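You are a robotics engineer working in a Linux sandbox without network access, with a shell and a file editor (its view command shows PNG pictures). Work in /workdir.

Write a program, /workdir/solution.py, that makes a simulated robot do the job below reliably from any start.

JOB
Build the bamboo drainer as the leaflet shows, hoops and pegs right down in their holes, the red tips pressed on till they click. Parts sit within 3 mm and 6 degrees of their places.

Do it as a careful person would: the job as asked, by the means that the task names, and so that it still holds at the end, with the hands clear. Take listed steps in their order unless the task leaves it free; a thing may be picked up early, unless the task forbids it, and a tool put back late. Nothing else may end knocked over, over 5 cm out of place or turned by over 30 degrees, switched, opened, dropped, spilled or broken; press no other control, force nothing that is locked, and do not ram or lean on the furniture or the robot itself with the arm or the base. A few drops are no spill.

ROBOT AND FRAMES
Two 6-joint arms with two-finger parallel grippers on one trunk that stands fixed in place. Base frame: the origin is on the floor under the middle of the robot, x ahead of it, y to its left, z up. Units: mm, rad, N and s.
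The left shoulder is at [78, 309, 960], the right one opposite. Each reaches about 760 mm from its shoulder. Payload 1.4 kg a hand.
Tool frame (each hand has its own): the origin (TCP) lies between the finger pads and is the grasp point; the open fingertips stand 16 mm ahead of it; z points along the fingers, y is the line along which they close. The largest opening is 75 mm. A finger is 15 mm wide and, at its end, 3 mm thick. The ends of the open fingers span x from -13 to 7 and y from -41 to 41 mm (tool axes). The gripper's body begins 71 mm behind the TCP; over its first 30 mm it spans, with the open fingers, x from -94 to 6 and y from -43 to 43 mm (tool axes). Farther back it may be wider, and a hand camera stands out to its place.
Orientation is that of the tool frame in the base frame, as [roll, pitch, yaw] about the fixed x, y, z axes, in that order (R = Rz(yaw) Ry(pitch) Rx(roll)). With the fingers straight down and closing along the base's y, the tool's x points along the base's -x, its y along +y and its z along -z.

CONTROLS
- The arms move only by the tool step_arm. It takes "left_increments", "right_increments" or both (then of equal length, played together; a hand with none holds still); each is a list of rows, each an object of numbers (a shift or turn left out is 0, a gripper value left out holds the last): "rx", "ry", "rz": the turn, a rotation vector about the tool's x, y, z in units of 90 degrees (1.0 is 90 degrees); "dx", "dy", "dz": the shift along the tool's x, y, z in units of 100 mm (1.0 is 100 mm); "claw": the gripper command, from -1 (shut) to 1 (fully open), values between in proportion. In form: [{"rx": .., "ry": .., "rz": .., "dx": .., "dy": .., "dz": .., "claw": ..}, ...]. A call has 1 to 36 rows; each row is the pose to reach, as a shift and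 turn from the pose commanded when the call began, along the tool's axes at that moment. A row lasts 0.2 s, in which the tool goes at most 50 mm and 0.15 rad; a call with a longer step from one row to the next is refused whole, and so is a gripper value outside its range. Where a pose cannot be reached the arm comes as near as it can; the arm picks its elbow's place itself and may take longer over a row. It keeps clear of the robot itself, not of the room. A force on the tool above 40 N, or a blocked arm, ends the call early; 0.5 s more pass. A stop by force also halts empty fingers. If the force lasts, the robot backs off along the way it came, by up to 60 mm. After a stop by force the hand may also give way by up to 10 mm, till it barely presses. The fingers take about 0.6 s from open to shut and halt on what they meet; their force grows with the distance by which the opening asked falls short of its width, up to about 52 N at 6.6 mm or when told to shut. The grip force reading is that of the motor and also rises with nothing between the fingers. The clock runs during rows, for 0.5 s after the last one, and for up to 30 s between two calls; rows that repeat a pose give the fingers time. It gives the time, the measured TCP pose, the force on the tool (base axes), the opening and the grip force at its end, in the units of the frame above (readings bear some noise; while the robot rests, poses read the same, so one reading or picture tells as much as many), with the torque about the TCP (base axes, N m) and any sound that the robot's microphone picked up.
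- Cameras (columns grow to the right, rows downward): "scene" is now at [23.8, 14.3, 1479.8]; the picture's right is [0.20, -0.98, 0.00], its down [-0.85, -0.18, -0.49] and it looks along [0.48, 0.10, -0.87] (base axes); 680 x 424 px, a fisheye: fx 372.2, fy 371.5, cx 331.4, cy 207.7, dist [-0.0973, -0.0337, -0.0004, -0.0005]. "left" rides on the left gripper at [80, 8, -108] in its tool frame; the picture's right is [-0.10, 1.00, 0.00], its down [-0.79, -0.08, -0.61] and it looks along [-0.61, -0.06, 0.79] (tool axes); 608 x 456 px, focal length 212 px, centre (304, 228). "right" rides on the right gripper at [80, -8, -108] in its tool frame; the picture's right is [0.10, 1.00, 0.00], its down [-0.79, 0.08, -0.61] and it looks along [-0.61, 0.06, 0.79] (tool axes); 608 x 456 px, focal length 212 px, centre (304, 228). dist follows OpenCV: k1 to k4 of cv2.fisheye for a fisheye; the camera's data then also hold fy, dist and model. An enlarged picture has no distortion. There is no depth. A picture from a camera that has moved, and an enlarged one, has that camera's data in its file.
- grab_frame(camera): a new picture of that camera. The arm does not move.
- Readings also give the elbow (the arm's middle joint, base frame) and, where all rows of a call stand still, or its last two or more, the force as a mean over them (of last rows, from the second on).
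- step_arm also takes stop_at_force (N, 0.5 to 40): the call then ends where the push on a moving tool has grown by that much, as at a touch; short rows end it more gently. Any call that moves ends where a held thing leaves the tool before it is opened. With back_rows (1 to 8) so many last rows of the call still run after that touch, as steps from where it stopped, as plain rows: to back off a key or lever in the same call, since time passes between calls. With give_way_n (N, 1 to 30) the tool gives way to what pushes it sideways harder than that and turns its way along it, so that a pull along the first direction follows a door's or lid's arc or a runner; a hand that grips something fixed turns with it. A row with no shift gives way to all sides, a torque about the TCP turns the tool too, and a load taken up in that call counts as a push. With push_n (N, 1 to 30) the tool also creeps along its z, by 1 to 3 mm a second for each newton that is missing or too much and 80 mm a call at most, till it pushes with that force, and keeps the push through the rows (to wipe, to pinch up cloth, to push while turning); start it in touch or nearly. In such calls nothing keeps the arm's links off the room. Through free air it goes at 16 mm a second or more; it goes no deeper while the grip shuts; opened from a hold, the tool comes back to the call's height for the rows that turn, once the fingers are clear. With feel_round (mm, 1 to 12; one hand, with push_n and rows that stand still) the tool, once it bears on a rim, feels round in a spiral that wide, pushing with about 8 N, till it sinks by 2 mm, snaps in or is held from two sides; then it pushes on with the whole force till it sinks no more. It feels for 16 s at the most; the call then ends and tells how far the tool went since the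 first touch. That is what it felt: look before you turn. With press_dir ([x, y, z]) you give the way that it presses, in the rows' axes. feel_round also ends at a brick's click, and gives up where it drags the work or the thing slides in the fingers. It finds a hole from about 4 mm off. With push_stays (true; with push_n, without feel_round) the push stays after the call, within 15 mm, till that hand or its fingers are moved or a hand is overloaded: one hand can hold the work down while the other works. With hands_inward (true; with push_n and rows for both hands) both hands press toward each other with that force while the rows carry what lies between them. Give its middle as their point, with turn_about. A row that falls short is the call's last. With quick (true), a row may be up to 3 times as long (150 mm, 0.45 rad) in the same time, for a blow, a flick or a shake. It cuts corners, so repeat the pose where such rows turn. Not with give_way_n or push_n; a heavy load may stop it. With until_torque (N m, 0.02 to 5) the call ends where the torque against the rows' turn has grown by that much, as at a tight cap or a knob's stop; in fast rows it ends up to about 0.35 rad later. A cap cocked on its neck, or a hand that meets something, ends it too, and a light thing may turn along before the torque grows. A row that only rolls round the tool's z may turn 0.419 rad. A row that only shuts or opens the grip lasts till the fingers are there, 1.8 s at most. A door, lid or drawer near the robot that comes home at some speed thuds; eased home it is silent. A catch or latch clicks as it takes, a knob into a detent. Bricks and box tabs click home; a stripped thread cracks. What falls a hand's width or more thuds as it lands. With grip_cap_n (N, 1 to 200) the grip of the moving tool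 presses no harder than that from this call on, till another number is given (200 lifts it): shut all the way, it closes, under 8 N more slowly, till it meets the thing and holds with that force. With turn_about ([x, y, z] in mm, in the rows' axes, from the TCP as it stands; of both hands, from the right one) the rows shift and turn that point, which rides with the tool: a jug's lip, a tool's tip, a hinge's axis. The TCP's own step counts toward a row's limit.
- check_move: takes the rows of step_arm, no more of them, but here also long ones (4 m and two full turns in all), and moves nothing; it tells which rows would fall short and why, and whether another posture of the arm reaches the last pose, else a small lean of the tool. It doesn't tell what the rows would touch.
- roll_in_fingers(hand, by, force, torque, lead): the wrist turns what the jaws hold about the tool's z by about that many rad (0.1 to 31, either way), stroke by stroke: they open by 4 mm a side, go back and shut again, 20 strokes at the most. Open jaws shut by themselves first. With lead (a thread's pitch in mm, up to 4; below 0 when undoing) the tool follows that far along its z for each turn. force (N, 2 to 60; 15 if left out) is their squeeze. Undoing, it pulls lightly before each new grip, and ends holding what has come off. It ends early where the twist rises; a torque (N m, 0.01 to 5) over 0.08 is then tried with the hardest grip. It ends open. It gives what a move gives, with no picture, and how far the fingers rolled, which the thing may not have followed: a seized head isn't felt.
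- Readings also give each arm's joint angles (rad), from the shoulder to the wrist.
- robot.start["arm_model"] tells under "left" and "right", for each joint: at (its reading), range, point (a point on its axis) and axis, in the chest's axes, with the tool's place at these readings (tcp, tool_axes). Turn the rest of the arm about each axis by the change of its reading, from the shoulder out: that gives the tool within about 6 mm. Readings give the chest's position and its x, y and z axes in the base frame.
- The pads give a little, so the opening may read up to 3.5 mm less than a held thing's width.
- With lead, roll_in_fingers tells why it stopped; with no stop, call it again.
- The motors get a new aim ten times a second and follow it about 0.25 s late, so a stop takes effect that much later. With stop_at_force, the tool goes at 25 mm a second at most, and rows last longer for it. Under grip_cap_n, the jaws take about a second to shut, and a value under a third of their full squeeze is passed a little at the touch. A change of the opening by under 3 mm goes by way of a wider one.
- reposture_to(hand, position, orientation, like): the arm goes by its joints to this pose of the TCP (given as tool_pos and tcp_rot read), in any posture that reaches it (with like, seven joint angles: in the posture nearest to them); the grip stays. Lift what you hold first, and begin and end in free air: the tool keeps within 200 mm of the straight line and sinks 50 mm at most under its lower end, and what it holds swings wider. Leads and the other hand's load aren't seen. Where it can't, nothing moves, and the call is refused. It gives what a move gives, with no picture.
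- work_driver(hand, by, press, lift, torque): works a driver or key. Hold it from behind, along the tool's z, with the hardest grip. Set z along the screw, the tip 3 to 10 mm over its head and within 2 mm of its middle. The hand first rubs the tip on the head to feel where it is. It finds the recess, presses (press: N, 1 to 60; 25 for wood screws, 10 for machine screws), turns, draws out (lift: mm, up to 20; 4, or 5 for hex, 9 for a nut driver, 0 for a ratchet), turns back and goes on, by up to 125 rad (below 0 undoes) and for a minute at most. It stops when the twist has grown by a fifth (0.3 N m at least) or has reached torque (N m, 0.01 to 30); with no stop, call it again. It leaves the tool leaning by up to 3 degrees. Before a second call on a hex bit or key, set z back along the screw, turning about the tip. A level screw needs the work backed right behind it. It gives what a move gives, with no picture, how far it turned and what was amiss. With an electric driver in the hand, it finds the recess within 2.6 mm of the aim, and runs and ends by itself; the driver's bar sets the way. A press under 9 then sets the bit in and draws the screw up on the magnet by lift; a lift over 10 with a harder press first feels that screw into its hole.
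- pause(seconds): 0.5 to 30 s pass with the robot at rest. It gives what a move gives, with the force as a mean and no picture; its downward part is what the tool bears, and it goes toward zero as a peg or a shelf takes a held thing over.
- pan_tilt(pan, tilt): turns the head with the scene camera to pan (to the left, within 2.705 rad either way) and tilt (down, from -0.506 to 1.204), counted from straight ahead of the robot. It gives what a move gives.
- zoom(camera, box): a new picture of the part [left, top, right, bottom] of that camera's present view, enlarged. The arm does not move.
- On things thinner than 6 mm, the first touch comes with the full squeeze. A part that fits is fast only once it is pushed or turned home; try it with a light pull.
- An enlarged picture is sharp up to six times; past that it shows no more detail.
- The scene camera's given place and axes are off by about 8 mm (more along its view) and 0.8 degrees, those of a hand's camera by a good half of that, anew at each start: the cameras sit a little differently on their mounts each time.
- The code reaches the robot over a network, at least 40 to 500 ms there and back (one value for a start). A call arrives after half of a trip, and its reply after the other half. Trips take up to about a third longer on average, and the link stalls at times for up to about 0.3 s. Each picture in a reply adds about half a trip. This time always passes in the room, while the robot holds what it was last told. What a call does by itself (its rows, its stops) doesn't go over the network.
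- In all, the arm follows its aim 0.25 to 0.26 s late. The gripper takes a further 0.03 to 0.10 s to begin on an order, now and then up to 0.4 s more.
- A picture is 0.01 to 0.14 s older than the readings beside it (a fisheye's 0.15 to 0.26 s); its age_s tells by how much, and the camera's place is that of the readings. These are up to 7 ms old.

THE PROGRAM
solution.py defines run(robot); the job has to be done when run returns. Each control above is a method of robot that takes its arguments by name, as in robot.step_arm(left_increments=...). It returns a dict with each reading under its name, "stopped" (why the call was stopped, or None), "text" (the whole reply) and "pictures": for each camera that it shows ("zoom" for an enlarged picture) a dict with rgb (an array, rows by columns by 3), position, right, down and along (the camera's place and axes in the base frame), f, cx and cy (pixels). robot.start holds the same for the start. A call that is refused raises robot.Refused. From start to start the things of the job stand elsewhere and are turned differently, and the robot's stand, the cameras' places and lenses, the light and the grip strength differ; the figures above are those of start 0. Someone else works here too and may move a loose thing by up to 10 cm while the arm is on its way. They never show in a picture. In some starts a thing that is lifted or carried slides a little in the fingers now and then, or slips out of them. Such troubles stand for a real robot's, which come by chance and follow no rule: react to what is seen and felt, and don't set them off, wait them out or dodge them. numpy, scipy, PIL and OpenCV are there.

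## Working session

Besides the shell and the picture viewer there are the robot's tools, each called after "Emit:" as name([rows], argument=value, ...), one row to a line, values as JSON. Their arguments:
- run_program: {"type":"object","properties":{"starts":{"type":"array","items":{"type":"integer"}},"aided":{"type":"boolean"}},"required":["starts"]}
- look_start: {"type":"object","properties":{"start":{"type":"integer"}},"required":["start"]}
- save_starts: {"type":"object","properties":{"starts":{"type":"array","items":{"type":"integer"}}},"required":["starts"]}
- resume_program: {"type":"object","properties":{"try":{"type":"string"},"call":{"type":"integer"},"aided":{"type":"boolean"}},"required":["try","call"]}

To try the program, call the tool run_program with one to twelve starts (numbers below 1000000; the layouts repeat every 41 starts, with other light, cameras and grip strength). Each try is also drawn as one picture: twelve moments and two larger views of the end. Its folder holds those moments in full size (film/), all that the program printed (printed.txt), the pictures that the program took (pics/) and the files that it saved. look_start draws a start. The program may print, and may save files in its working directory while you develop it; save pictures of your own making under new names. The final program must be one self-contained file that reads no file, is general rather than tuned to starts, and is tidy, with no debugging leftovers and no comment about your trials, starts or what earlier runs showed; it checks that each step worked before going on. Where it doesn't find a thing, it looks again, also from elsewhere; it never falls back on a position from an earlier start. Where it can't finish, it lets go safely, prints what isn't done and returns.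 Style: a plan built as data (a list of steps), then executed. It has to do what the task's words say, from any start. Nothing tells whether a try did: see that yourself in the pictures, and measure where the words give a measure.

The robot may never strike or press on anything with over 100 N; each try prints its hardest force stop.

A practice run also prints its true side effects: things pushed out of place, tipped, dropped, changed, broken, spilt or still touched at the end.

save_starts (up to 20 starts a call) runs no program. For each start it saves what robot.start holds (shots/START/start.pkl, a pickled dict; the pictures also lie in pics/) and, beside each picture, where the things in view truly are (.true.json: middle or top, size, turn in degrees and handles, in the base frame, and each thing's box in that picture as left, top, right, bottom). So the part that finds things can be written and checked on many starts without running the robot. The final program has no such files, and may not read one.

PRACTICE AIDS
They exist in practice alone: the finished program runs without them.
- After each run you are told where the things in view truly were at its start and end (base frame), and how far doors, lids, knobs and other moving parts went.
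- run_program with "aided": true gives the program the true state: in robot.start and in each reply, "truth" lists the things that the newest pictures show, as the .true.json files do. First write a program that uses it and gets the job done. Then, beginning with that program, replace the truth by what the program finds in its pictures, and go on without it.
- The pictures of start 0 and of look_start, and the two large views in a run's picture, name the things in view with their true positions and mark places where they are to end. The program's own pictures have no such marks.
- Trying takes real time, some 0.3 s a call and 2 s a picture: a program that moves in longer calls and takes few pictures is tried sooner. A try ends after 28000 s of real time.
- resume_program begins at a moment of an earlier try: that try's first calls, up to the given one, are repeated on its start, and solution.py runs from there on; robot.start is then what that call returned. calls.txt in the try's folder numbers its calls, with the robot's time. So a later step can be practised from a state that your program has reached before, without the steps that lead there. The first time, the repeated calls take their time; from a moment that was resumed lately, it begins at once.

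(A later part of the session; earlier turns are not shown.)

```bash
cd /workdir && (nohup python3 dev/synth.py 0 $(seq 0 19) > /tmp/synth0.txt 2>&1 &) ; (nohup python3 dev/synth.py 15 $(seq 0 19) > /tmp/synth15.txt 2>&1 &) ; cat dev/skills.py
```

```text
# ---------------------------------------------------------------- handling a part

HOVER, FIRST_DIP = 7.0, 7.0    # how far over its mouth a part is aimed, and how far it is first let down into it
GIVE = 1.0                     # how much lower than it is a part reads when it rests on something
LAST_STRETCH = 7.0             # only this near its seat is a part pushed hard
ASIDES = (0, 0, 1.5, -1.5, 0, 1.5j, -1.5j, 3.0, -3.0, 0)    # along the line of sight and across it
SLIDES = (0.0, 5.0, 10.0, 15.0, 20.0, 25.0)                 # how far a part may have slid down in the fingers
HELD_FAST, HELD_LOOSELY = doubt((0.2, 0.1, 0.2), (0.1, 0.2, 0.1)), doubt((3, 0.5, 3), (1.5, 6, 2))
LEAST_SUPPORT = 0.5
RIGHT_DOWN, UPRIGHT = 3.0, np.radians(0.8)    # how high a part may look in its seat, and how far it may lean


class Track:
    """The pose of some solids as the hand's camera makes it out, and the nudges that are still likely."""

    def __init__(self, solids, T, spread, pivot, swell=0.08):
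        self.solids, self.T, self.spread, self.pivot, self.swell = solids, T, spread, pivot, swell

    def fit(self, view, others, drift, carrier=np.eye(4)):
        likely = joined(self.spread, own_axes(self.T, drift))
        return align(view, Body(self.solids, carrier @ self.T), others, likely, self.pivot, swell=self.swell)

    def accept(self, fit, carrier=np.eye(4)):
        self.T, self.spread = inv(carrier) @ fit.T, fit.spread


class Handler:
    """Takes one part with one arm, at the tool's pose grasp, and brings it to another place."""

    def __init__(self, arm, bench, part, grasp):
        self.arm, self.bench, self.part, self.kind = arm, bench, part, part.kind
        self.origin, self.grasp, self.held = part.place, grasp, None
        self.niches = [part.place] if part.holder else []
        arm.sounds = []

    # -- looking

    def watch(self, thing, spot):
        """Begins to follow a thing with the hand's camera; spot is the point that matters."""
        likely = doubt((4, 4, 2), (0.5, 0.5, 1.5) if stands(thing.T) else 3.0)
        self.track = Track(thing.whole(), thing.T, own_axes(thing.T, likely), carry(inv(thing.T), spot))
        self.thing, self.included, self.anchor = thing, [thing] + thing.contents, thing.T
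        self.looked_from, self.bias = self.arm.tool, np.zeros(3)

    def narrow_to(self, place):
        """Goes on with just what the part goes into: another part, or else the base's ring and empty holes."""
        host = next(iter(self.thing.parts_at(place.pose)), None)
        if host:
            spot = carry(inv(host.T) @ self.anchor, self.track.pivot)
            self.track = Track(host.kind.solids, self.as_seen(host.T), doubt((1.5, 1.5, 1.0), (0.7, 0.7, 0.1)), spot)
            self.thing, self.anchor = host, host.T
        else:
            feet = np.vstack([[0, 0, 0]] + [carry(part.pose, part.kind.feet) for part in self.thing.contents])
            self.track.solids = [RING] + [mouth for mouth in MOUTHS
                                          if np.linalg.norm((feet - mouth.middle)[:, :2], axis=1).min() > 5]
        self.included = [self.thing]

    def as_seen(self, T):
        """A pose of the bench, where the hand's camera has it."""
        return self.track.T @ inv(self.anchor) @ T

    def surroundings(self, but=()):
        return [body.at(self.as_seen(body.T)) for body in self.bench.bodies(but)] + self.arm.in_the_way()

    def carried(self):
        return [Body(self.kind.solids, self.arm.tool @ self.held.T)] if self.held else []

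    def picture(self, reach):
        points = [carry(self.track.T, around([self.track.pivot], reach))]
        return self.arm.view(np.vstack(points + [body.balls()[:, :3] for body in self.carried()]), 10.0)

    def look(self, reach, needed=True, at_held=True):
        """Takes a picture of the held part and so far round the spot, and brings both up to date."""
        view = self.picture(reach)
        if self.held and at_held:
            self.look_at_held(view)
        moved = np.linalg.norm(gap(self.looked_from, self.arm.tool) * [1, 1, 1, 200, 200, 200])
        drift = doubt(0.6 + min(0.02 * moved, 1.5), 0.1 + min(0.002 * moved, 0.3))
        fit = self.track.fit(view, self.surroundings(self.included) + self.carried(), drift)
        if fit.support >= LEAST_SUPPORT:
            self.track.accept(fit)
            self.looked_from = self.arm.tool
        elif needed or fit.count >= 60 and not self.sees_whole():
            raise Trouble(f'the hand does not see the {self.thing.kind.name} where it was')
        return view

    def sees_whole(self):
        """Whether a wide picture shows what is watched, with all that stands on it, where it was."""
        whole = self.thing.holder or self.thing
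        others = self.surroundings([whole] + whole.contents) + self.carried()
        return align(self.picture(150.0), Body(whole.whole(), self.as_seen(whole.T)), others,
                     doubt(1.5, 0.3)).support >= LEAST_SUPPORT

    def look_at_held(self, view=None):
        """Brings the held part's pose up to date.  That it has slid is believed of a close picture only."""
        points = self.carried()[0].balls()[:, :3]
        close = view or self.arm.view(np.vstack([points, points - SLIDES[-2] * UP]), 12.0)
        tool, others = self.arm.tool, self.surroundings()
        fit = self.held.fit(close, others, HELD_FAST, tool)
        if fit.count < 12:
            return
        downward = joined(HELD_FAST, np.r_[2.5 * tool[2, :3], 0, 0, 0][:, None])
        rivals = [(self.held.fit(close, others, drift, shifted(tool, -slide * UP)), handicap + 0.003 * slide)
                  for drift, handicap in ((downward, 0.06), (HELD_LOOSELY, 0.15)) for slide in SLIDES]
        rival, handicap = max(rivals, key=lambda pair: pair[0].support - pair[1])
        if rival.support - handicap > fit.support or fit.support < LEAST_SUPPORT:
            if view:
                return self.look_at_held()
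            fit = rival
        if fit.support < LEAST_SUPPORT:
            raise Trouble(f'the hand does not see the {self.kind.name} between its fingers')
        self.held.accept(fit, tool)

    def seen_in_place(self, view, seat):
        """The part's pose on the bench, taking it that its lower end is in line with its seat; or None."""
        fit = align(view, Body(self.kind.solids, self.as_seen(seat)), self.surroundings([self.part]),
                    doubt((0.3, 0.3, 3.0), (1.5, 1.5, 2.0)), self.kind.travel / 2 * UP, swell=0.3)
        return self.anchor @ inv(self.track.T) @ fit.T if fit.support >= LEAST_SUPPORT and fit.count >= 20 else None

    # -- taking

    def grips_it(self):
        return -4.0 < self.arm.opening - self.kind.width < 2.0

    def approach(self, site):
        """Brings the open hand to the part, looking at it on the way."""
        arm, kind, part, tool = self.arm, self.kind, self.part, self.grasp
        way, reach = site.empty_way(tool), kind.height / 2 + (50 if part.holder else 15)
        arm.travel(arm.reach(way[-1]), site.ceiling - 5, opening=opening_for(kind))
        self.watch(part.holder or part, part.middle)
        self.look(reach, needed=False)
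        rise = way[-1, 2, 3] - way[3, 2, 3]
        for height in (rise / 2, 0.0) if rise > 60 else (0.0,):
            way = site.empty_way(self.as_seen(tool))[:2:-1]
            arm.go(way[(way[:, 2, 3] > way[-1, 2, 3] + height - 1) & (way[:, 2, 3] < arm.tool[2, 3] + 6)])
            self.look(reach)

    def take(self):
        arm, kind, part, tool = self.arm, self.kind, self.part, self.grasp
        site, grip_point = self.bench.site(arm, part, part.place), kind.in_fingers * UP
        try:
            self.approach(site)
        except Trouble:
            found = None if part.holder else self.bench.search(part, [part.middle[:2]], 130.0, arm)
            if found is not None:
                part.put(found)
            raise
        arm.settle(backed(self.as_seen(tool)), grip_point, np.array([2.0, 2.0, 2.5, 0.03, 0.03, 0.03]))
        arm.go(site.empty_way(self.as_seen(tool))[2::-1], 10.0)
        lies_low = lowest(site.fingers[1], tool, site.ground) < 2.0
        arm.settle(shifted(self.as_seen(tool), -2.0 * lies_low * UP), grip_point,
                   np.array([1.2, 1.2, 1.5, 0.02, 0.02, 0.02]), 3 if lies_low else 5)
        arm.set_opening(0.0, grip_cap_n=kind.squeeze)
        if not self.grips_it():
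            raise Trouble(f'the fingers closed to {arm.opening:.0f} mm on the {kind.name}')
        held, meant = inv(arm.tool) @ self.as_seen(part.T), inv(tool) @ part.T
        pivot = carry(inv(meant), grip_point)
        self.held = Track(kind.solids, shifted(meant, (carry(held, pivot) - grip_point) * [1, 0, 1]),
                          own_axes(meant, doubt((1.5, 0.8, 1.5), (1.0, 1.5, 1.0))), pivot, swell=0.3)
        self.way_out = site.loaded_way(self.as_seen(tool))
        self.bench.lift(part)
        arm.go(self.way_out[1:4], 6.0)
        arm.go(self.way_out[3:])
        self.look_at_held()

    # -- delivering

    def deliver(self, place):
        arm, board = self.arm, place.holder or self.bench.base
        site = self.bench.site(arm, self.part, place, LEAST_CARE)
        tool = cheapest_placing(site, inv(self.held.T))
        if tool is None:
            raise Trouble(f'the {self.kind.name} cannot be brought to its place as it is held')
        seat, way = tool @ self.held.T, site.loaded_way(tool)
        arm.travel(arm.reach(way[-1]), site.ceiling - 5, self.load())
        self.watch(board, seat[:3, 3] + site.depth * UP)
        if place.holder:
            self.fit_in(site, seat, Place(inv(board.T) @ seat, board))
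        else:
            self.set_down(way)
            self.release(Place(seat, None))

    def set_down(self, way):
        """Goes down this way, which leads up, till the part rests."""
        self.arm.go(way[:0:-1])
        self.arm.settle(shifted(way[0], -2.0 * UP), self.held.T[:3, 3], np.array([2, 2, 1.5, 0.03, 0.03, 0.03]), 3)

    def fit_in(self, site, seat, place):
        arm, kind = self.arm, self.kind
        self.look(90.0, needed=False)
        for height in kind.travel + np.array([45.0, 18.0]):
            way = site.loaded_way(self.goal(seat, 0.0))[::-1]
            rise, now = (way @ self.held.T)[:, 2, 3] - self.as_seen(seat)[2, 3], self.offset(seat)[2]
            if now > height + 12:
                arm.go(way[(rise > height - 6) & (rise < now + 6)])
                self.look(70.0, needed=False)
        if place.holder is self.bench.base:
            self.narrow_to(place)
        self.niches.append(place)
        arm.sounds = []
        for aside in ASIDES:
            correction = self.enter(seat, aside)
            if self.press(seat) and self.is_in(seat):
                return self.let_go(seat, place)
            self.bias = self.bias + correction
            rise = np.linspace(0, kind.travel + HOVER + 3 - self.offset(seat)[2], 6)[1:]
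            arm.go(shifted(arm.tool, np.outer(rise, UP)), 6.0)
        raise Trouble(f'the {kind.name} does not go into its place')

    def load(self):
        return placed(self.kind.solids, self.held.T) if self.held else []

    def goal(self, seat, height):
        """The tool's pose at which the held part is so far over its seat."""
        return shifted(self.as_seen(seat), self.bias + height * UP) @ inv(self.held.T)

    def offset(self, seat):
        """The nudge from the seat to the held part."""
        return gap(shifted(self.as_seen(seat), self.bias), self.arm.tool @ self.held.T)

    def enter(self, seat, aside):
        """Aims the part's lower end at the mouth of its place, or so far aside, and feels for the way in.

        Pictures leave some doubt along the line of sight.  If the part stays on the edge, its height there
        settles that: gives the shift of the aim that follows from it."""
        arm, kind, foot = self.arm, self.kind, self.held.T[:3, 3]
        tolerance = np.array([0.8, 0.8, 2.0, 0.015, 0.015, 0.01 if len(kind.feet) > 1 else 0.04])
        for _ in range(4):
            arm.settle(self.goal(seat, kind.travel + HOVER), foot, tolerance)
            self.look(30.0, needed=False)
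            if (np.abs(self.offset(seat) / tolerance)[[0, 1, 3, 4, 5]] < 2.5).all():
                break
        sight = unit(seat[:3, 3] + kind.travel * UP - arm.model.camera(arm.q)[:3, 3])
        aside = aside * (unit(sight[:2]) @ [1, 1j])
        seat = shifted(seat, [aside.real, aside.imag, 0.0])
        arm.settle(self.goal(seat, kind.travel + 3.0), foot, tolerance, 4)
        arm.spiral(self.goal(seat, kind.travel - FIRST_DIP), foot, kind.feel)
        height = self.offset(seat)[2] - kind.travel + GIVE
        return sight * sight[2] / (sight[2] ** 2 + 0.15) * height * (-4.5 < height < 15.0)

    def clicked(self):
        at_seat = self.kind is TIP and self.niches
        return bool(at_seat) and any('snap' in sound or 'click' in sound for sound in self.arm.sounds)

    def press(self, seat):
        """Lets the part down, pushing harder where it sticks, and eases off again; whether it got down."""
        arm, foot, (least, most) = self.arm, self.held.T[:3, 3], self.kind.push
        lag, force, left = arm.aim - arm.q, 0.0, self.offset(seat)[2]
        stretch = NUB_LENGTH + 1.0 if self.kind is TIP else LAST_STRETCH
        for _ in range(40):
            if self.clicked() or left < -ASTRAY or np.linalg.norm(self.offset(seat)[:2]) > ASTRAY:
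                break
            try:
                arm.bear(arm.reach(self.goal(seat, left - max(3.0, left / 3))), lag, foot, force)
            except Trouble:
                if not self.grips_it():
                    raise
                break
            before, left = left, self.offset(seat)[2]
            lag = lag + 0.4 * (arm.reach(self.goal(seat, left)) - arm.q)
            if before - left < 1.0:
                if force >= (least if left < 1.0 else most if left < stretch else 3.0):
                    break
                force += 3.0
        arm.bear(arm.reach(self.goal(seat, self.offset(seat)[2])), arm.sag + arm.heading * FRICTION / 2, foot, 0.0)
        return self.clicked() if self.kind is TIP else left < stretch

    def is_in(self, seat):
        """Whether the part is so deep in its place that it can be let go."""
        self.arm.settle(self.goal(seat, self.offset(seat)[2] - 1.0), self.kind.in_fingers * UP,
                        np.array([1.0, 1.0, 3.0, 0.03, 0.03, 0.03]), 3)
        if self.kind is TIP:
            return True
        found = self.seen_in_place(self.look(30.0, needed=False, at_held=False), seat)
        height = self.offset(seat)[2] if found is None else found[2, 3] - seat[2, 3]
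        return height < min(0.4 * self.kind.travel, LAST_STRETCH)

    def set_upright(self, tool):
        """A hoop has play in its holes.  The fingers go back to where it should stand, and close on it there."""
        arm, tool = self.arm, self.as_seen(tool)
        arm.go(backed(tool, np.linspace(BACK_OFF, 0.0, 4)[1:]), 10.0)
        arm.settle(tool, self.kind.in_fingers * UP, np.array([0.7, 0.7, 2.5, 0.03, 0.03, 0.03]))
        arm.set_opening(self.kind.width)
        self.back_off()

    def let_go(self, seat, place):
        """Leaves the part in its seat and makes sure that it stays there; of a tip, its click has told that."""
        arm, part, board, tool = self.arm, self.part, place.holder, seat @ inv(self.held.T)
        self.release(place)
        if part.is_fitted:
            return
        self.track.pivot, reach = carry(inv(self.anchor), part.middle), self.kind.height / 2 + 15
        found = self.seen_in_place(self.look(reach, needed=False), seat)
        for _ in range(3):
            if found is not None and len(self.kind.feet) > 1 and abs(found[:3, 2] @ seat[:3, 0]) > UPRIGHT:
                self.set_upright(tool)
                found = self.seen_in_place(self.look(reach, needed=False), seat)
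        if found is None or found[2, 3] > seat[2, 3] + RIGHT_DOWN - 0.5:
            arm.rise(part.middle[2] + self.kind.height / 2 + 2 * HEADROOM)
            self.watch(board, part.middle)
            found = self.seen_in_place(self.look(90.0, needed=False), seat)
        part.is_fitted = found is None or found[2, 3] < seat[2, 3] + RIGHT_DOWN
        if found is None:
            self.bench.lose(part, part.middle, self.niches)
            raise Trouble(f'the hand does not see the {self.kind.name} in its place')
        if not part.is_fitted:
            part.put(inv(board.T) @ found, board)
            raise Trouble(f'the {self.kind.name} has not stayed right down')

    # -- leaving off

    def back_off(self):
        self.arm.set_opening(opening_for(self.kind))
        self.arm.go(backed(self.arm.tool, np.linspace(10.0, BACK_OFF, 3)), 10.0)

    def release(self, place):
        self.held = self.bench.lifted = None
        self.part.put(*place)
        self.part.is_fitted = self.clicked()
        self.back_off()

    def retreat(self):
        """Takes the hand up and out of the scene camera's way, with the part if it still has it."""
        arm = self.arm
        if self.held and self.clicked():
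            self.release(self.niches[-1])
        if self.held and not self.grips_it():
            self.held = None
            self.bench.lose(self.part, arm.tool[:3, 3], self.niches)
        if not self.held and arm.opening < self.kind.width + FINGER_ROOM:
            arm.set_opening(opening_for(self.kind))
            if lowest(fingers(arm.opening), arm.tool) < self.bench.ceiling() - HEADROOM:
                arm.go(backed(arm.tool, [BACK_OFF]), 10.0)
        arm.park(self.bench.ceiling(), self.load())

    def put_back(self):
        """Returns the part to where it was taken: by sight, or failing that, the way it came."""
        try:
            self.deliver(self.origin)
        except Trouble:
            self.retreat()
        if self.held:
            self.arm.travel(self.arm.reach(self.way_out[-1]), self.bench.ceiling(), self.load())
            self.set_down(self.way_out)
            self.release(Place(None, None))
            self.bench.lose(self.part, self.way_out[0, :3, 3], self.niches)

    def leave_off(self):
        self.retreat()
        if self.held:
            self.put_back()
            self.retreat()
```

```bash
cd /workdir && cat dev/survey.py
```

```text
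# ---------------------------------------------------------------- finding things

class Trouble(Exception):
    """A step did not go as it should."""


# A colour's range of (r - g) / (r + g) and of (g - b) / (g + b).
TINTS = {'red': ((0.27, 1.0), (-0.3, 0.4)), 'grey': ((-0.1, 0.1), (-0.12, 0.13)),
         'bamboo': ((0.07, 0.33), (0.2, 0.6))}
TABLE_GUESS = 220.0    # about how far the table lies under the shoulders
HEAD_POSES = ((0.0, 0.8), (0.25, 0.9), (-0.25, 0.9))    # pan and tilt
SHARP_ENOUGH = 1150.0  # focal length (px)
ASTRAY = 10.0          # so far beside or under its seat a part has missed it
SLANTS = 12            # how many directions of edges are told apart
CHANCE = np.random.default_rng(0)
SEARCH_AREAS, SEARCH_REACH = ((470, 330), (470, -330), (470, 0)), 240.0    # ahead of the chest and to its left


def around(points, margin):
    """The points, each shifted by the margin along every axis, both ways."""
    return (np.asarray(points, float)[:, None] + margin * np.vstack([np.eye(3), -np.eye(3)])).reshape(-1, 3)


def base_from_holes(view, level):
    """The pose of the bare base, lying about level at about that height, from the pattern of its holes."""
    spots = dark_spots(view)
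    on_board = view.on_level(spots[:, :2], level)
    area = spots[:, 2] * (np.linalg.norm(on_board - view.T[:3, 3], axis=1) / view.f) ** 2
    keep = (area > 6) & (area < 130)
    if keep.sum() < 8:
        return None
    pixels, seen, pattern = spots[keep, :2], on_board[keep] @ [1, 1j, 0], HOLES @ [1, 1j, 0]
    guesses = []
    for a, b in ((0, 7), (1, 6), (6, 11), (7, 9), (8, 11), (9, 10)):
        turn = (seen[:, None] - seen) / (pattern[a] - pattern[b])
        for i, j in np.argwhere(np.abs(np.abs(turn) - 1) < 0.25):
            middle = seen[i] - turn[i, j] * pattern[a]
            miss = np.abs((middle + turn[i, j] * pattern)[:, None] - seen)
            guesses.append((np.minimum(miss.min(1), 14).sum(), miss.argmin(1), miss.min(1) < 12,
                            upright([middle.real, middle.imag, level], np.angle(turn[i, j]))))
    for _, nearest, found, T in sorted(guesses, key=lambda guess: guess[0])[:6]:
        for tolerance in (6.0, 3.0, 1.5, 1.0):
            if found.sum() < 5:
                break
            nudge = least_squares(lambda x: (view.project(carry(nudged(T, x), HOLES[found]))
                                             - pixels[nearest[found]]).ravel(), np.zeros(6), loss='soft_l1').x
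            T = nudged(T, nudge)
            miss = np.linalg.norm(view.project(carry(T, HOLES))[:, None] - pixels, axis=2)
            nearest, found = miss.argmin(1), miss.min(1) < tolerance
        if found.sum() >= 9 and T[2, 2] > 0.95:
            return T
    return None


def tint_masks(view):
    light, red, yellow = cv2.split(view.tones)
    green = light + (yellow - red) / 3
    shares = np.dstack([red / (2 * green + red + 6), yellow / (2 * green - yellow + 6)])
    return {name: cv2.dilate(cv2.inRange(shares, *zip(*ranges)), np.ones((5, 5), np.uint8)) > 0
            for name, ranges in TINTS.items()}


def edge_maps(view):
    """For each slant, how clearly an edge lies across it at or beside each pixel."""
    across, down = (cv2.Sobel(view.tones, cv2.CV_32F, *order) / 8 for order in ((1, 0), (0, 1)))
    whole, faint = (across ** 2 + down ** 2).sum(2), 1.5 * FAINT_EDGE * (view.tones[..., 0] + 12)
    parts = [((np.cos(a) * across + np.sin(a) * down) ** 2).sum(2) for a in np.arange(SLANTS) * np.pi / SLANTS]
    return np.array([cv2.dilate(((part / (whole + 1e-6)) ** 6 * part / (part + faint ** 2)).astype(np.float32),
                                np.ones((3, 3), np.uint8)) for part in parts])


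def at_pixels(view, pixels):
    """The index of the pixels in a map of the picture."""
    return tuple(np.moveaxis(np.clip(pixels, 0, view.size - 1).astype(int), -1, 0)[::-1])


def slant_of(normals):
    """Which of the edge maps goes with these normals."""
    return np.round(np.arctan2(normals[..., 1], normals[..., 0]) * SLANTS / np.pi).astype(int) % SLANTS


def few_best(ratings, poses, point, count):
    """The best poses, with their ratings, that differ in where the point lies or in how they are tilted."""
    chosen = []
    for i in np.argsort(-np.array(ratings)):
        if len(chosen) < count and all(np.linalg.norm(carry(poses[i], point) - carry(T, point)) > 12
                                       or poses[i][:3, 2] @ T[:3, 2] < 0.95 for _, T in chosen):
            chosen.append((ratings[i], poses[i]))
    return chosen


def standing_poses(view, free, thing, spots):
    """The few poses, upright at one of the spots, at which the free pixels best show its outline and colours."""
    tints, edges = {name: mask & free for name, mask in tint_masks(view).items()}, edge_maps(view) * free
    solids, probes, headings, middle = thing.whole(), thing.probes(), thing.headings(), spots.mean(0)
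    ratings, poses = [], []
    for T in headings:
        near, misses = spots, np.zeros(len(spots))
        for tint, point in probes:
            misses += ~tints[tint][at_pixels(view, view.project(carry(T, point) + near))]
            near, misses = near[misses <= len(probes) / 4], misses[misses <= len(probes) / 4]
        points, _, normals, _ = view.outline(Body(solids, shifted(T, middle)), apart=5.0)
        for count, kept in ((24, 300), (120, 30)):
            some = np.linspace(0, len(points) - 1, min(len(points), count)).astype(int)
            index = at_pixels(view, view.project(points[some] - middle + near[:, None]))
            rating = edges[(slant_of(normals[some]), *index)].sum(1) / max(len(some), 1)
            best = np.argsort(-rating)[:kept * (1 + 10 // len(headings))]
            near, rating = near[best], rating[best]
        ratings, poses = ratings + list(rating), poses + list(shifted(T, near))
    return few_best(ratings, poses, np.zeros(3), 4)


def fallen_poses(view, free, new, kind, spots, ground):
    """The few poses, at any tilt on the ground by the spots, at which the free and new pixels best show its edges.
    Many chance poses are shaken, ever less widely, and the better ones kept."""
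    eye, middle, edges = view.T[:3, 3], kind.height / 2 * UP, edge_maps(view) * (free & new)
    wires = np.vstack([np.c_[carry(solid.T, each[:, :3]), each[:, 3:6] @ solid.T[:3, :3].T, each[:, 6]]
                       for solid in kind.solids for each in [solid.wires(kind.height / 10)]])
    spots = spots[edges.max(0)[at_pixels(view, view.project(spots))] > 0.5]
    if not len(spots):
        return []

    def rested(T):
        for _ in range(2):
            ray = carry(T, middle) - eye
            T = shifted(T, -ray * (lowest(kind.solids, T, ground) / ray[:, 2])[:, None])
        return T

    def rated(T, gains):
        points, tangents = carry(T, wires[:, :3]), wires[:, 3:6] @ np.swapaxes(T[:, :3, :3], 1, 2)
        across = np.cross(tangents, unit(points - eye))
        pixels = view.project(points + wires[:, 6:] * unit(across))
        gain = gains[(slant_of((view.project(points + tangents) - view.project(points))[..., ::-1] * [1, -1]),
                      *at_pixels(view, pixels))]
        edge_on = 1 - np.abs((T[:, :3, 0] * unit(T[:, :3, 3] - eye)).sum(1)) if len(kind.feet) > 1 else 0.0
        return (gain * view.inside(pixels) * np.linalg.norm(across, axis=2)).mean(1) * (1 - edge_on ** 4 / 2)

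    turns, scale = Rotation.random(8000, CHANCE).as_matrix(), view.f / np.linalg.norm(spots.mean(0) - eye)
    poses = rested(frame(turns, CHANCE.choice(spots, len(turns))) @ frame(None, -CHANCE.choice(wires[:, :3], len(turns))))
    for blur in 0.06 * kind.height, 0.03 * kind.height, 0.015 * kind.height, 0.5:
        width = np.ones((int(2 * blur * scale) | 1,) * 2, np.uint8)
        gains = np.array([cv2.GaussianBlur(cv2.dilate(each, width), (0, 0), blur * scale) for each in edges]) - 0.3 * free
        ratings = rated(poses, gains)
        for _ in range(8):
            shakes = CHANCE.normal(size=(len(poses), 6)) * blur * np.repeat([1.0, 3.0 / kind.height], 3)
            others = rested(nudged(poses @ frame(None, middle), shakes) @ frame(None, -middle))
            rivals = rated(others, gains)
            poses, ratings = np.where((rivals > ratings)[:, None, None], others, poses), np.maximum(rivals, ratings)
            best = np.argsort(-ratings)[:int(0.9 * len(poses))]
            poses, ratings = poses[best], ratings[best]
    return [(rating, T) for rating, T in few_best(ratings, poses, middle, 6) if rating > 0.15]


# A pose in the frame of the board that holds the part there, or in the bench's if it is loose.
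Place = namedtuple('Place', 'pose holder')


class Thing:
    """Something on the table.  Its pose is given in its holder's frame, if it has a holder."""

    def __init__(self, kind, pose=None, holder=None):
        self.kind, self.pose, self.holder, self.contents = kind, pose, None, []
        self.last_spots, self.niches = [], []    # if it is lost: where it was, and where it may have dropped in
        self.is_fitted = self.may_lie = False
        self.put(pose, holder)
        for part, *spot in kind.slots:
            Thing(part, upright(spot), self)

    def put(self, pose, holder=None):
        if self.holder:
            self.holder.contents.remove(self)
        self.pose, self.holder = pose, holder
        if holder:
            holder.contents.append(self)

    @property
    def T(self):
        return self.holder.T @ self.pose if self.holder else self.pose

    @property
    def place(self):
        return Place(self.pose, self.holder)

    @property
    def middle(self):
        return carry(self.T, self.kind.height / 2 * UP)

    def parts_at(self, pose, kind=None):
        """Those of its contents, or of one kind among them, that stand in line with the pose."""
        return [part for part in self.contents
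                if kind in (None, part.kind) and np.linalg.norm((part.pose - pose)[:2, 3]) < ASTRAY]

    def headings(self):
        """Its upright poses at the origin, turned all round, 5 mm apart at its ends."""
        radius = np.linalg.norm(Body(self.whole(), np.eye(4)).balls()[:, :2], axis=1).max()
        step = 1.0 if self.kind.turns == ROUND else 5.0 / max(radius, 20.0)
        return upright([0, 0, 0], np.arange(0, 2 * np.pi / self.kind.turns, step))

    def whole(self):
        """Its solids and those of its contents."""
        return self.kind.solids + [solid for part in self.contents for solid in placed(part.kind.solids, part.pose)]

    def probes(self):
        return [(self.kind.tint, point) for point in self.kind.probes] + [
            (part.kind.tint, carry(part.pose, point)) for part in self.contents for point in part.kind.probes]


class Bench:
    """The things on the table as the scene camera sees them.  It keeps still and fixes the frame of all poses."""

    def __init__(self, robot):
        self.robot, self.chest = robot, np.array(robot.start['chest position'])
        for pan, tilt in HEAD_POSES:
            robot.pan_tilt(pan=pan, tilt=tilt)
            robot.pause(seconds=0.5)
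            self.lens = robot.grab_frame(camera='scene')['pictures']['scene']
            self.camera, self.views, self.first_views = told_pose(self.lens), [], []
            self.base = Thing(BASE, self.find_bare_base())
            if self.base.pose is not None:
                break
        else:
            raise Trouble('the base is nowhere to be seen')
        self.table = self.base.T[2, 3] - BOARD_THICKNESS
        self.boards = [self.base] + [Thing(kind) for kind in PACKINGS]
        self.parts = [part for board in self.boards for part in board.contents] + [Thing(kind) for kind in LOOSE_PARTS]
        self.lifted, self.failed = None, []    # the part in a hand; tool poses at which the present step went wrong

    @property
    def things(self):
        """What stands on its own."""
        return self.boards + [part for part in self.parts if not part.holder and part is not self.lifted]

    def view(self, points, margin):
        """An enlarged picture of the points; one taken since the last review serves if it is about as sharp."""
        lens, points = self.lens, around(points, margin)
        for view in self.views:
            pixels = view.project(points)
            if view.inside(pixels, -10).all() and (view.f > SHARP_ENOUGH or np.ptp(pixels, axis=0).max() > 400):
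                return view
        seen = carry(inv(self.camera), points)
        K = np.array([[lens['f'], 0, lens['cx']], [0, lens['fy'], lens['cy']], [0, 0, 1]])
        pixels = cv2.fisheye.distortPoints((seen[:, :2] / seen[:, 2:])[None], K, np.array(lens['dist'], float))[0]
        size = lens['rgb'].shape[1::-1]
        self.views.append(View(enlarged(self.robot, 'scene', pixels, size, (size[0], size[0])), self.camera))
        return self.views[-1]

    def find_bare_base(self):
        """The base's pose, or None.  Its level top corrects the camera's tilt."""
        level = self.chest[2] - TABLE_GUESS + BOARD_THICKNESS
        for ahead, aside in ((450, 0), (450, 250), (450, -250), (650, 0), (300, 0)):
            T = base_from_holes(self.view([[self.chest[0] + ahead, self.chest[1] + aside, level]], 290), level)
            self.views = []
            T = T if T is None else base_from_holes(self.view(carry(T, HOLES), 25), T[2, 3])
            self.views = []
            if T is not None:
                eye = frame(None, self.camera[:3, 3])
                levelling = nudged(eye, np.r_[0, 0, 0, np.cross(T[:3, 2], UP)]) @ inv(eye)
                self.camera, T = levelling @ self.camera, levelling @ T
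                return upright(T[:3, 3], yaw_of(T))
        return None

    def bodies(self, but=()):
        """What is known to stand on the table, piece by piece."""
        return [Body(piece.kind.solids, piece.T) for thing in self.things if thing.pose is not None
                for piece in [thing] + thing.contents if piece not in but]

    def sighting(self, thing, T, eye, likely=None):
        """The pose near T at which the eye sees the thing, or None; and how much of the picture speaks for it."""
        body, is_level = Body(thing.whole(), T), likely is None and T[2, 2] > 0.9999
        if likely is None:
            likely = doubt((2.5, 2.5, 0.3), (0.05, 0.05, 2.0)) if is_level else doubt((2.5, 2.5, 1.5), 4.0)
        view = eye.view(body.balls()[:, :3], 15.0)
        fit = align(view, body, self.bodies([thing] + thing.contents) + eye.in_the_way(), own_axes(T, likely),
                    thing.kind.height / 2 * UP, tries=30 if is_level else 100)
        if fit.support < (0.7 if thing.kind.height and stands(T) else 0.55):
            return None, 0.0
        T = nudged(T, gap(T, fit.T) * [1, 1, 1, 0, 0, 1]) if is_level else fit.T
        return T, (fit.support - (0.45 if is_level else 0.5)) * fit.count / view.f

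    @staticmethod
    def in_the_way():
        return []

    def ground(self, points):
        """The height of what lies under the points: the table, the base or a packing."""
        heights = np.full(points.shape[:-1], self.table)
        for board in self.boards:
            if board.pose is not None:
                over = np.abs(carry(inv(board.T), points)[..., :2]) < board.kind.solids[0].corners[-1, :2]
                heights[over[..., 0] & over[..., 1]] = board.T[2, 3]
        return heights

    def search(self, thing, middles, reach, eye):
        """The pose at which the eye sees the thing within reach of these points, or None."""
        kind, line, standing, fallen = thing.kind, np.arange(-reach, reach, 2.5), [], []
        for x, y in middles:
            view = eye.view([[x, y, self.table], [x, y, self.table + 80]], reach + 70)
            free = ~view.covered(self.bodies([thing] + thing.contents))
            spots = np.stack(np.meshgrid(x + line, y + line, self.table), -1).reshape(-1, 3)
            spots[:, 2] = self.ground(spots) if kind.height else self.table - kind.solids[0].corners[0, 2]
            if kind in LOOSE_PARTS or not kind.height:
                standing += standing_poses(view, free, thing, spots)
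            if thing.may_lie:
                new = view.changed_since(self.first_views) if eye is self else tint_masks(view)[kind.tint]
                boards = [Body([box(*board.kind.solids[0].corners[[0, -1]].T, 'all')], board.T)
                          for board in self.boards if board.pose is not None]
                fallen += fallen_poses(view, free & ~view.edged(boards), new, kind, spots, self.ground)
        standing, fallen = ([T for _, T in sorted(each, key=lambda guess: -guess[0])[:6]] for each in (standing, fallen))
        guesses = standing + fallen + [T @ frame(FINGERS_DOWN, kind.height * UP) for T in fallen[:2]]
        return max((self.sighting(thing, T, eye) for T in guesses), key=lambda found: found[1], default=[None])[0]

    def find(self, thing):
        for pose, holder in thing.niches:
            is_open = holder.pose is not None and not holder.parts_at(pose, thing.kind)
            if is_open and self.sighting(thing, holder.T @ pose, self, doubt(1.5, 2.0))[0] is not None:
                return thing.put(pose, holder)
        for middles, reach in ((thing.last_spots, 130.0), (self.chest[:2] + SEARCH_AREAS, SEARCH_REACH)):
            if thing.pose is None:
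                thing.put(self.search(thing, middles, reach, self))
        if thing.pose is None and thing.last_spots and thing.kind.height and not thing.may_lie:
            thing.may_lie = True
            self.find(thing)

    def review(self):
        """Brings all poses up to date.  What is seen nowhere has the pose None."""
        self.views, things = [], [thing for thing in self.things if thing.probes()]
        for thing in things:
            if thing.pose is not None:
                thing.last_spots, thing.niches = [thing.middle[:2]], []
                thing.put(self.sighting(thing, thing.pose, self)[0])
        for thing in things:
            if thing.pose is None:
                self.find(thing)
        self.first_views = self.first_views or list(self.views)
        if self.base.pose is None:
            raise Trouble('the base is nowhere to be seen')

    def lift(self, part):
        self.lifted, part.is_fitted = part, False
        part.put(None)

    def lose(self, part, spot, niches):
        """Takes in that the part has got away at that spot, perhaps into one of the niches."""
        self.lifted, part.last_spots, part.niches, part.may_lie = None, [spot[:2]], niches, True
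        part.put(None)

    def site(self, arm, part, place, care=USUAL_CARE):
        """The site for taking the part from that place, or for putting it there."""
        kind, (pose, holder) = part.kind, place
        T = holder.T @ pose if holder else pose
        pegs = holder.parts_at(pose) if holder and kind is TIP else []
        is_on_table = not holder and lowest(kind.solids, T) < self.table + PACKING_THICKNESS / 2
        obstacles = [Body([RING], self.base.T)] + self.bodies(pegs + [part] + ([] if is_on_table else self.boards))
        return Site(arm.model, kind, T, kind.travel if holder else 0.0, obstacles, self.ground, self.failed, care)

    def stopovers(self, part):
        """Places in which the part could be left for a while: empty slots, and clear spots on the boards."""
        kind, others = part.kind, np.vstack([body.balls() for body in self.bodies(self.boards + [part])]
                                            + [Body([RING], self.base.T).balls()])
        boards = [board for board in self.boards if board.pose is not None]
        slots = [Place(upright(spot), board) for board in boards for owner, *spot in board.kind.slots
                 if owner.feet == kind.feet and owner.width == kind.width and not board.parts_at(upright(spot))]
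        rests = [np.eye(4)] * (kind in LOOSE_PARTS) + [
            upright([0, 0, 0], yaw) @ kind.lying for yaw in np.radians(np.arange(0, 360, 45))]
        grid = np.stack(np.meshgrid(*[np.linspace(-1, 1, 9)] * 2, 0.0), -1).reshape(-1, 3)
        places = slots
        for rest in rests:
            for board in sorted(boards, key=lambda board: np.linalg.norm(board.T[:3, 3] - part.middle)):
                poses = shifted(rest, carry(board.T, grid * board.kind.solids[0].corners[-1]))
                room = clearance(kind.solids, poses, others, 80.0)
                points = carry(inv(board.T) @ poses, Body(kind.solids, np.eye(4)).balls()[:, :3])
                edge = (board.kind.solids[0].corners[-1] - np.abs(points))[..., :2].min((1, 2))
                merit = np.minimum(room, 3 * edge)
                places += [Place(poses[merit.argmax()], None)] * int(merit.max() > 25)
        return places

    def ceiling(self):
        """A height that is clear of everything on the table."""
        return highest(self.bodies()) + HEADROOM
```

```bash
cd /workdir && cat dev/parts.py dev/hand.py dev/planner.py
```

```text
# ---------------------------------------------------------------- the drainer's parts

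@dataclass(eq=False)
class Kind:
    """A kind of thing.  A part's frame lies in the middle of its lower end, a board's in that of its top face."""
    name: str
    solids: list
    tint: str                # its colour, and
    probes: list             # points at which that shows from above
    turns: int               # in how many ways it can be turned and still be the same
    height: float = 0.0
    width: float = 0.0       # between the fingers
    grips: tuple = ()        # heights at which it can be held
    in_fingers: float = 3.0  # how far ahead of the TCP it is held
    squeeze: float = 200.0   # N
    travel: float = 0.0      # how deep it goes into its place
    feel: float = 3.0        # how widely it is circled to find the way in
    push: tuple = (0, 6)     # the least and the most with which it is pressed home (N)
    feet: tuple = ((0, 0, 0),)
    lying: object = None     # its pose when it lies on the level
    slots: tuple = ()        # the parts that come in it: kind, x, y, z


def upright_rod(bottom, top, radius, x=0.0, y=0.0, **more):
    return Rod([x, y, bottom], [x, y, top], radius, **more)


def on_its_side(height, radius, roll=0.0):
    return frame(rot_about('y', np.pi / 2) @ rot_about('z', roll), (-height / 2, 0, radius))


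ROUND = 72
BOARD_THICKNESS, PACKING_THICKNESS = 25.0, 20.0
NUB_LENGTH, TENON_LENGTH, LEG_LENGTH, CUP_FLOOR, HALF_SPAN = 8.0, 16.0, 18.0, 4.0, 45.0

# On the base, whose ring lies toward +x.
HOOP_ROWS = (-138.15, -106.15, -74.15, -42.15)
LONG_PEG_HOLES = ((4.65, 52.15), (71.65, 52.15))
SHORT_PEG_HOLES = ((4.65, -47.85), (71.65, -47.85))
RING_MIDDLE, RING_HEIGHT = (123.5, 2.2), 12.0
HOLES = np.array([(x, side * HALF_SPAN, 0.0) for x in HOOP_ROWS for side in (1, -1)]
                 + [(x, y, 0.0) for x, y in LONG_PEG_HOLES + SHORT_PEG_HOLES])
BOARD = box((-163.5, 163.5), (-84.0, 84.0), (-BOARD_THICKNESS, 0.0))
RING = upright_rod(0.0, RING_HEIGHT, 33.4, *RING_MIDDLE, bore=30.1, rims='ab')
MOUTHS = [upright_rod(-0.01, 0.0, radius, x, y, rims='b') for (x, y, _), radius in zip(HOLES, [2.9] * 8 + [4.9] * 4)]


def hoop(name, height):
    bar, corner = height - 3.0, 14.0
    bend = np.linspace(0, np.pi / 2, 5)
    half = [(HALF_SPAN, 2.5)] + list(zip(HALF_SPAN - corner * (1 - np.cos(bend)), bar - corner * (1 - np.sin(bend))))
    line = [(0, y, z) for y, z in half] + [(0, -y, z) for y, z in half[::-1]]
    solids = [Rod(a, b, 2.95, rims='ab', bend=True) for a, b in zip(line, line[1:])]
    solids += [upright_rod(0.0, 2.5, 1.7, y=y, radius_b=2.95, rims='ab') for y in (HALF_SPAN, -HALF_SPAN)]
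    return Kind(name, solids, 'grey', [(0, y, bar) for y in (-20, 20)], 2, height, width=6.0, grips=(bar,),
                in_fingers=-5.0, travel=LEG_LENGTH, feel=6.0, push=(6, 15),
                feet=((0, HALF_SPAN, 0), (0, -HALF_SPAN, 0)), lying=on_its_side(height, 3.0))


def peg(name, height):
    bevel, shoulder = TENON_LENGTH + 0.9, height - NUB_LENGTH
    solids = [upright_rod(0.0, 2.0, 3.6, radius_b=4.9, rims='a'), upright_rod(2.0, bevel, 4.9, rims='a'),
              upright_rod(bevel, shoulder, 6.85, rims='ab'), upright_rod(shoulder, height - 2, 3.9),
              upright_rod(height - 2, height, 3.9, radius_b=3.05, rims='b')]
    return Kind(name, solids, 'bamboo', [(0, 0, 35), (0, 0, shoulder - 12)], ROUND, height, width=14.0,
                grips=(shoulder - 24, shoulder - 14, shoulder - 6), travel=TENON_LENGTH, feel=6.0, push=(6, 15),
                lying=on_its_side(height, 6.85))


TALL_HOOP, LOW_HOOP = hoop('tall hoop', 115.3), hoop('low hoop', 79.7)
LONG_PEG, SHORT_PEG = peg('long peg', 133.0), peg('short peg', 93.0)
CUP = Kind('cup', [upright_rod(CUP_FLOOR, 90.0, 29.0, bore=26.6, rims='b'),
                   upright_rod(1.4, CUP_FLOOR, 29.0, bore=0.1, rims='a')],
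           'red', [(15, 0, 88), (-15, 0, 88), (0, 15, 88), (0, -15, 88)], ROUND, 90.0, width=58.0, grips=(64.0, 78.0),
           in_fingers=0.0, squeeze=20.0, travel=RING_HEIGHT, lying=on_its_side(90.0, 29.0))
DIVIDER = Kind('divider', [box((-25, 25), (-1.15, 1.15), (0, 80), 'all'), box((-1.15, 1.15), (-25, 25), (0, 80), 'all'),
                           upright_rod(80.0, 108.5, 6.9, rims='ab')],
               'grey', [(0, 0, z) for z in (60, 80, 100)], 4, 110.0, width=14.0, grips=(97.0, 103.0),
               in_fingers=5.0, travel=CUP.height - CUP_FLOOR, lying=on_its_side(110.0, 18.5, np.pi / 4))
TIP = Kind('red tip', [upright_rod(0.0, 1.25, 7.6), upright_rod(-0.01, 0.0, 4.0, rims='a'),
                       upright_rod(1.25, 16.3, 8.88, rims='a'), upright_rod(16.3, 19.2, 8.88, radius_b=7.48, rims='b')],
           'red', [(0, 0, 6), (3, 3, 16), (-3, -3, 16)], ROUND, 19.2, width=17.7, grips=(15.0,), in_fingers=7.0,
           travel=NUB_LENGTH, feel=2.0, push=(15, 15), lying=on_its_side(19.2, 8.88))
BASE = Kind('base', [BOARD, RING] + MOUTHS, 'red',
            [(RING_MIDDLE[0] + x, RING_MIDDLE[1] + y, 10) for x, y in ((32, 0), (-32, 0), (0, 32), (0, -32))], 1)
PACKINGS = [
    Kind('hoop packing', [box((-94.5, 94.5), (-129.5, 129.5), (-PACKING_THICKNESS, 0.0))], 'grey', [], 1,
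         slots=[(kind, x, -60, -17) for kind, x in zip((LOW_HOOP, TALL_HOOP) * 2, (-66, -22, 22, 66))]),
    Kind('peg packing', [box((-74.5, 74.5), (-129.5, 129.5), (-PACKING_THICKNESS, 0.0))], 'grey', [], 1,
         slots=[(kind, x, y, -16) for kind, y in ((LONG_PEG, 85), (SHORT_PEG, 20)) for x in (-35, 35)]),
]
LOOSE_PARTS = [CUP, DIVIDER, TIP, TIP, TIP, TIP]


# ---------------------------------------------------------------- the plan

# number: the leaflet's step; spot: where the part's lower end comes to lie, in the base's frame.
Step = namedtuple('Step', 'number kind spot')
LEAFLET = (
    [Step(2, TALL_HOOP, (x, 0.0, -LEG_LENGTH)) for x in HOOP_ROWS[:2]]
    + [Step(3, LOW_HOOP, (x, 0.0, -LEG_LENGTH)) for x in HOOP_ROWS[2:]]
    + [Step(4, CUP, (*RING_MIDDLE, 0.0)), Step(5, DIVIDER, (*RING_MIDDLE, CUP_FLOOR))]
    + [Step(6, LONG_PEG, (x, y, -TENON_LENGTH)) for x, y in LONG_PEG_HOLES]
    + [Step(7, SHORT_PEG, (x, y, -TENON_LENGTH)) for x, y in SHORT_PEG_HOLES]
    + [Step(8, TIP, (x, y, kind.height - TENON_LENGTH - NUB_LENGTH))
       for kind, holes in ((LONG_PEG, LONG_PEG_HOLES), (SHORT_PEG, SHORT_PEG_HOLES)) for x, y in holes])


# ---------------------------------------------------------------- the hand's shape (tool frame)

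FULL_OPENING, FINGER_END = 75.0, 16.0
# Along a finger: z, its back edge and its thickness.
FINGER_SECTIONS = ((FINGER_END, -6.5, 3.0), (-10.0, -30.0, 6.5), (-54.0, -81.0, 25.0), (-71.0, -100.0, 25.0))
FINGER_FRONT = 6.5
PALM = [box((-97, 6), (-43, 43), (-101, -71), None), Rod([-44, 0, -101], [-44, 0, -150], 31.0),
        box((-97, -60), (-20, 20), (-150, -101), None), Rod([-79, 0, -166], [-9, 0, -166], 34.0),
        Rod([-44, 0, -150], [-44, 0, -260], 42.0), box((-15, 80), (-14, 14), (-128, -114), None)]


def fingers(narrow, wide=None):
    """The room that the fingers take up between two openings."""
    wide = narrow if wide is None else wide
    return [Block([(x, side * y, z) for z, back, thickness in sections for x in (back, FINGER_FRONT)
                   for y in (narrow / 2, wide / 2 + thickness)])
            for side in (-1, 1) for sections in (FINGER_SECTIONS[:2], FINGER_SECTIONS[1:])]


def camera_housing(mount):
    return Block(carry(mount, box((-13, 13), (-13, 13), (-26, 0)).corners))


# ---------------------------------------------------------------- choosing grasps

BACK_OFF = 30.0      # how far the open hand stands back along its fingers before and after a grasp
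FINGER_ROOM = 9.0    # between each open finger and the part
HEADROOM = 18.0      # between what travels and the highest thing on the table
LEAST_MARGIN, LEAST_ROOM, USUAL_ROOM_COST = 0.05, 2.5, 0.9
USUAL_CARE, LESS_CARE, LEAST_CARE = 1.0, 0.5, 0.2
HAND_VIEW = np.array([304.0, 228.0]) / 212.0


def stands(T):
    return T[2, 2] > 0.95


def turnings(kind):
    return upright([0, 0, 0], 2 * np.pi * np.arange(kind.turns) / kind.turns)


def grips(kind, is_awkward):
    """The tool poses, in the part's frame, at which it can be held, by turning and manner; and each manner's cost.
    Where it is awkward, a part may also be held from below, nearer the fingertips and, a hoop, by a leg."""
    if len(kind.feet) > 1:
        holds = [(0, kind.grips[0], 90, roll) for roll in range(-55, 56, 5)]
        holds += [(y, kind.height - 28, 0, 0) for _, y, _ in kind.feet if is_awkward]
    else:
        holds = [(0, z, heading, 0) for z in kind.grips for heading in range(0, 360 // kind.turns, 10)]
    aheads = [kind.in_fingers] + [9.0, 11.5, 14.0, 16.5] * is_awkward
    y, z, *angles, ahead = np.array([(*hold, lean, ahead) for hold in holds for ahead in aheads
                                     for lean in range(-10, 191 if is_awkward else 66, 5)], float).T
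    heading, roll, lean = np.radians(angles)
    poses = aimed(np.c_[0 * y, y, z], heading, lean, roll) @ frame(None, -np.outer(ahead, UP))
    return turnings(kind)[:, None] @ poses, 0.05 * np.abs(z - kind.grips[0]) + 0.2 * (ahead - kind.in_fingers)


def backed(T, distance=BACK_OFF):
    return T @ frame(None, -np.multiply.outer(distance, UP))


def opening_for(kind):
    return min(FULL_OPENING, kind.width + 2 * FINGER_ROOM)


def column(model, T, pivot, rise, step=12.0):
    """Tool poses from T straight up; where the arm needs it they lean back about the pivot."""
    heights = np.linspace(0, rise, 2 + int(rise / step))
    across = unit(np.cross(T[:3, 3] - model.root, UP))
    tilts = nudged(frame(None, pivot), np.outer(np.radians(np.arange(0, 31)), np.r_[0, 0, 0, across]))
    poses = shifted(tilts @ frame(None, -pivot) @ T, heights[:, None, None] * UP)
    good = model.margin(model.inverse(poses)) > LEAST_MARGIN
    least = np.maximum.accumulate(np.where(good.any(1), good.argmax(1), good.shape[1] - 1))
    return poses[np.arange(len(heights)), least]


class Site:
    """Where a part is taken or put: rates tool poses by reach, room and what the hand's camera sees.
    care is the share of the usual reserves that is kept; poses like the failed ones are shunned."""

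    def __init__(self, model, kind, T, depth, obstacles, ground, failed, care):
        self.model, self.kind, self.T, self.depth, self.obstacles = model, kind, T, depth, obstacles
        self.ground, self.failed, self.care, self.own_balls = ground, failed, care, Body(kind.solids, T).balls()
        self.fingers = fingers(kind.width), fingers(kind.width, opening_for(kind)), fingers(opening_for(kind))
        self.ceiling = highest(obstacles + [Body(kind.solids, T)]) + HEADROOM
        self.balls = np.vstack([body.balls() for body in obstacles])
        self.balls = self.balls[np.linalg.norm(self.balls[:, :2] - T[:2, 3], axis=1) < 300]
        self.mouths = carry(T, kind.feet) + depth * UP

    def loaded_way(self, tool):
        """Tool poses from the part's seat up to where it clears everything."""
        rise = max(self.ceiling - lowest(self.kind.solids, self.T), self.depth + 30.0) + 6.0
        return column(self.model, tool, self.T[:3, 3], rise)

    def empty_way(self, tool):
        """Tool poses from the grasp, back along the fingers and up to where the hand clears everything."""
        start = backed(tool)
        rise = max(self.ceiling - lowest(self.model.shell + fingers(FULL_OPENING), start), 20.0)
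        return np.concatenate([backed(tool, np.array([0.0, 0.33, 0.67]) * BACK_OFF),
                               column(self.model, start, start[:3, 3], rise)])

    def rough_cost(self, tools):
        """A first rating of many poses; room_cost adds to it."""
        clear = shifted(tools, (self.depth + 12.0) * UP)
        margin = self.model.margin(self.model.inverse(np.stack([tools, clear, backed(tools)]))).min(0)
        good = (margin > self.care * LEAST_MARGIN) & (lowest(self.fingers[1], tools, self.ground) > -0.5)
        cost = np.where(good, 0.1 / np.maximum(margin, LEAST_CARE * LEAST_MARGIN), np.inf)
        for T in self.failed:
            cost += 1.5 * np.exp(-(((tools - T)[..., :3, :] / [0.4, 0.4, 0.4, 60.0]) ** 2).sum((-2, -1)))
        cost += (np.arccos(np.clip(-tools[..., 2, 2], -1, 1)) / 0.8) ** 2
        for rise, weight in ((0.0, 12.0), (25.0, 4.0)):
            seen = carry(inv(shifted(clear, rise * UP) @ self.model.mount), self.mouths)
            aside = (np.abs(seen[..., :2]) / np.maximum(seen[..., 2:], 1.0) / HAND_VIEW).max(-1)
            cost += weight * np.clip(aside - 0.75, 0, 0.5).mean(-1)
        return cost

    def room_cost(self, tool, is_place):
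        kind, shell, (shut, closing, wide) = self.kind, self.model.shell, self.fingers
        room = min(*clearance(shell + closing, tool[None], self.balls), *clearance(shell, tool[None], self.own_balls),
                   lowest(shell, tool, self.ground) - 5.0)
        if room < self.care * LEAST_ROOM or clearance(closing, tool[None], self.own_balls)[0] < -1.5:
            return np.inf
        loaded, empty = self.loaded_way(tool), self.empty_way(tool)
        if self.model.margin(self.model.inverse(np.concatenate([loaded, empty]))).min() < self.care * LEAST_MARGIN:
            return np.inf
        carried = loaded @ inv(tool) @ self.T
        room = min(room, *clearance(shell + shut, loaded, self.balls), *clearance(shell + wide, empty, self.balls),
                   *clearance(kind.solids, carried[carried[:, 2, 3] > self.T[2, 3] + self.depth + 20.0], self.balls))
        if room < self.care * LEAST_ROOM:
            return np.inf
        over = shifted(tool, (self.depth + 8.0) * UP) if is_place else backed(tool)
        eye = carry(over, self.model.mount[:3, 3])
        watched = np.vstack([self.mouths + rise * UP + [x, y, 0] for rise in (1, 12) for x, y in
                             ((0, 0), (5, 0), (-5, 0), (0, 5), (0, -5))])
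        others = [body for body in self.obstacles if np.linalg.norm(body.T[:2, 3] - self.T[:2, 3]) > 10.0]
        unseen = hidden(others + [Body(shut if is_place else wide, over)], eye, watched).mean()
        return 12.0 / room + (6.0 if is_place else 1.5) * unseen - USUAL_ROOM_COST


def cheapest_grasp(picks, place):
    """The best way from one of the sites picks to the site place: index of the site, both tool poses, cost."""
    sites = [place] + picks
    G, extra = grips(place.kind, place.care < USUAL_CARE or not all(stands(site.T) for site in sites))
    tools = np.array([site.T @ G for site in sites])
    cost = np.array([site.rough_cost(poses) for site, poses in zip(sites, tools)])
    examined = np.zeros(cost.shape, bool)
    while True:
        total = cost[0].min(0) + cost[1:].min((0, 1)) + extra
        manner = total.argmin()
        if not np.isfinite(total[manner]):
            return None
        site, turn = np.unravel_index(cost[1:, :, manner].argmin(), cost[1:].shape[:2])
        ends = [(0, cost[0, :, manner].argmin(), manner), (site + 1, turn, manner)]
        waiting = [end for end in ends if not examined[end]]
        if not waiting:
            return site, tools[ends[1]], tools[ends[0]], total[manner]
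        cost[waiting[0]] += sites[waiting[0][0]].room_cost(tools[waiting[0]], waiting[0][0] == 0)
        examined[waiting[0]] = True


def cheapest_placing(place, grip):
    """The best tool pose at the site for a part that is already held so; None if there is none."""
    tools = place.T @ turnings(place.kind) @ grip
    cost = [rough + place.room_cost(tool, True) if np.isfinite(rough) else rough
            for tool, rough in zip(tools, place.rough_cost(tools))]
    return tools[np.argmin(cost)] if np.isfinite(min(cost)) else None
```

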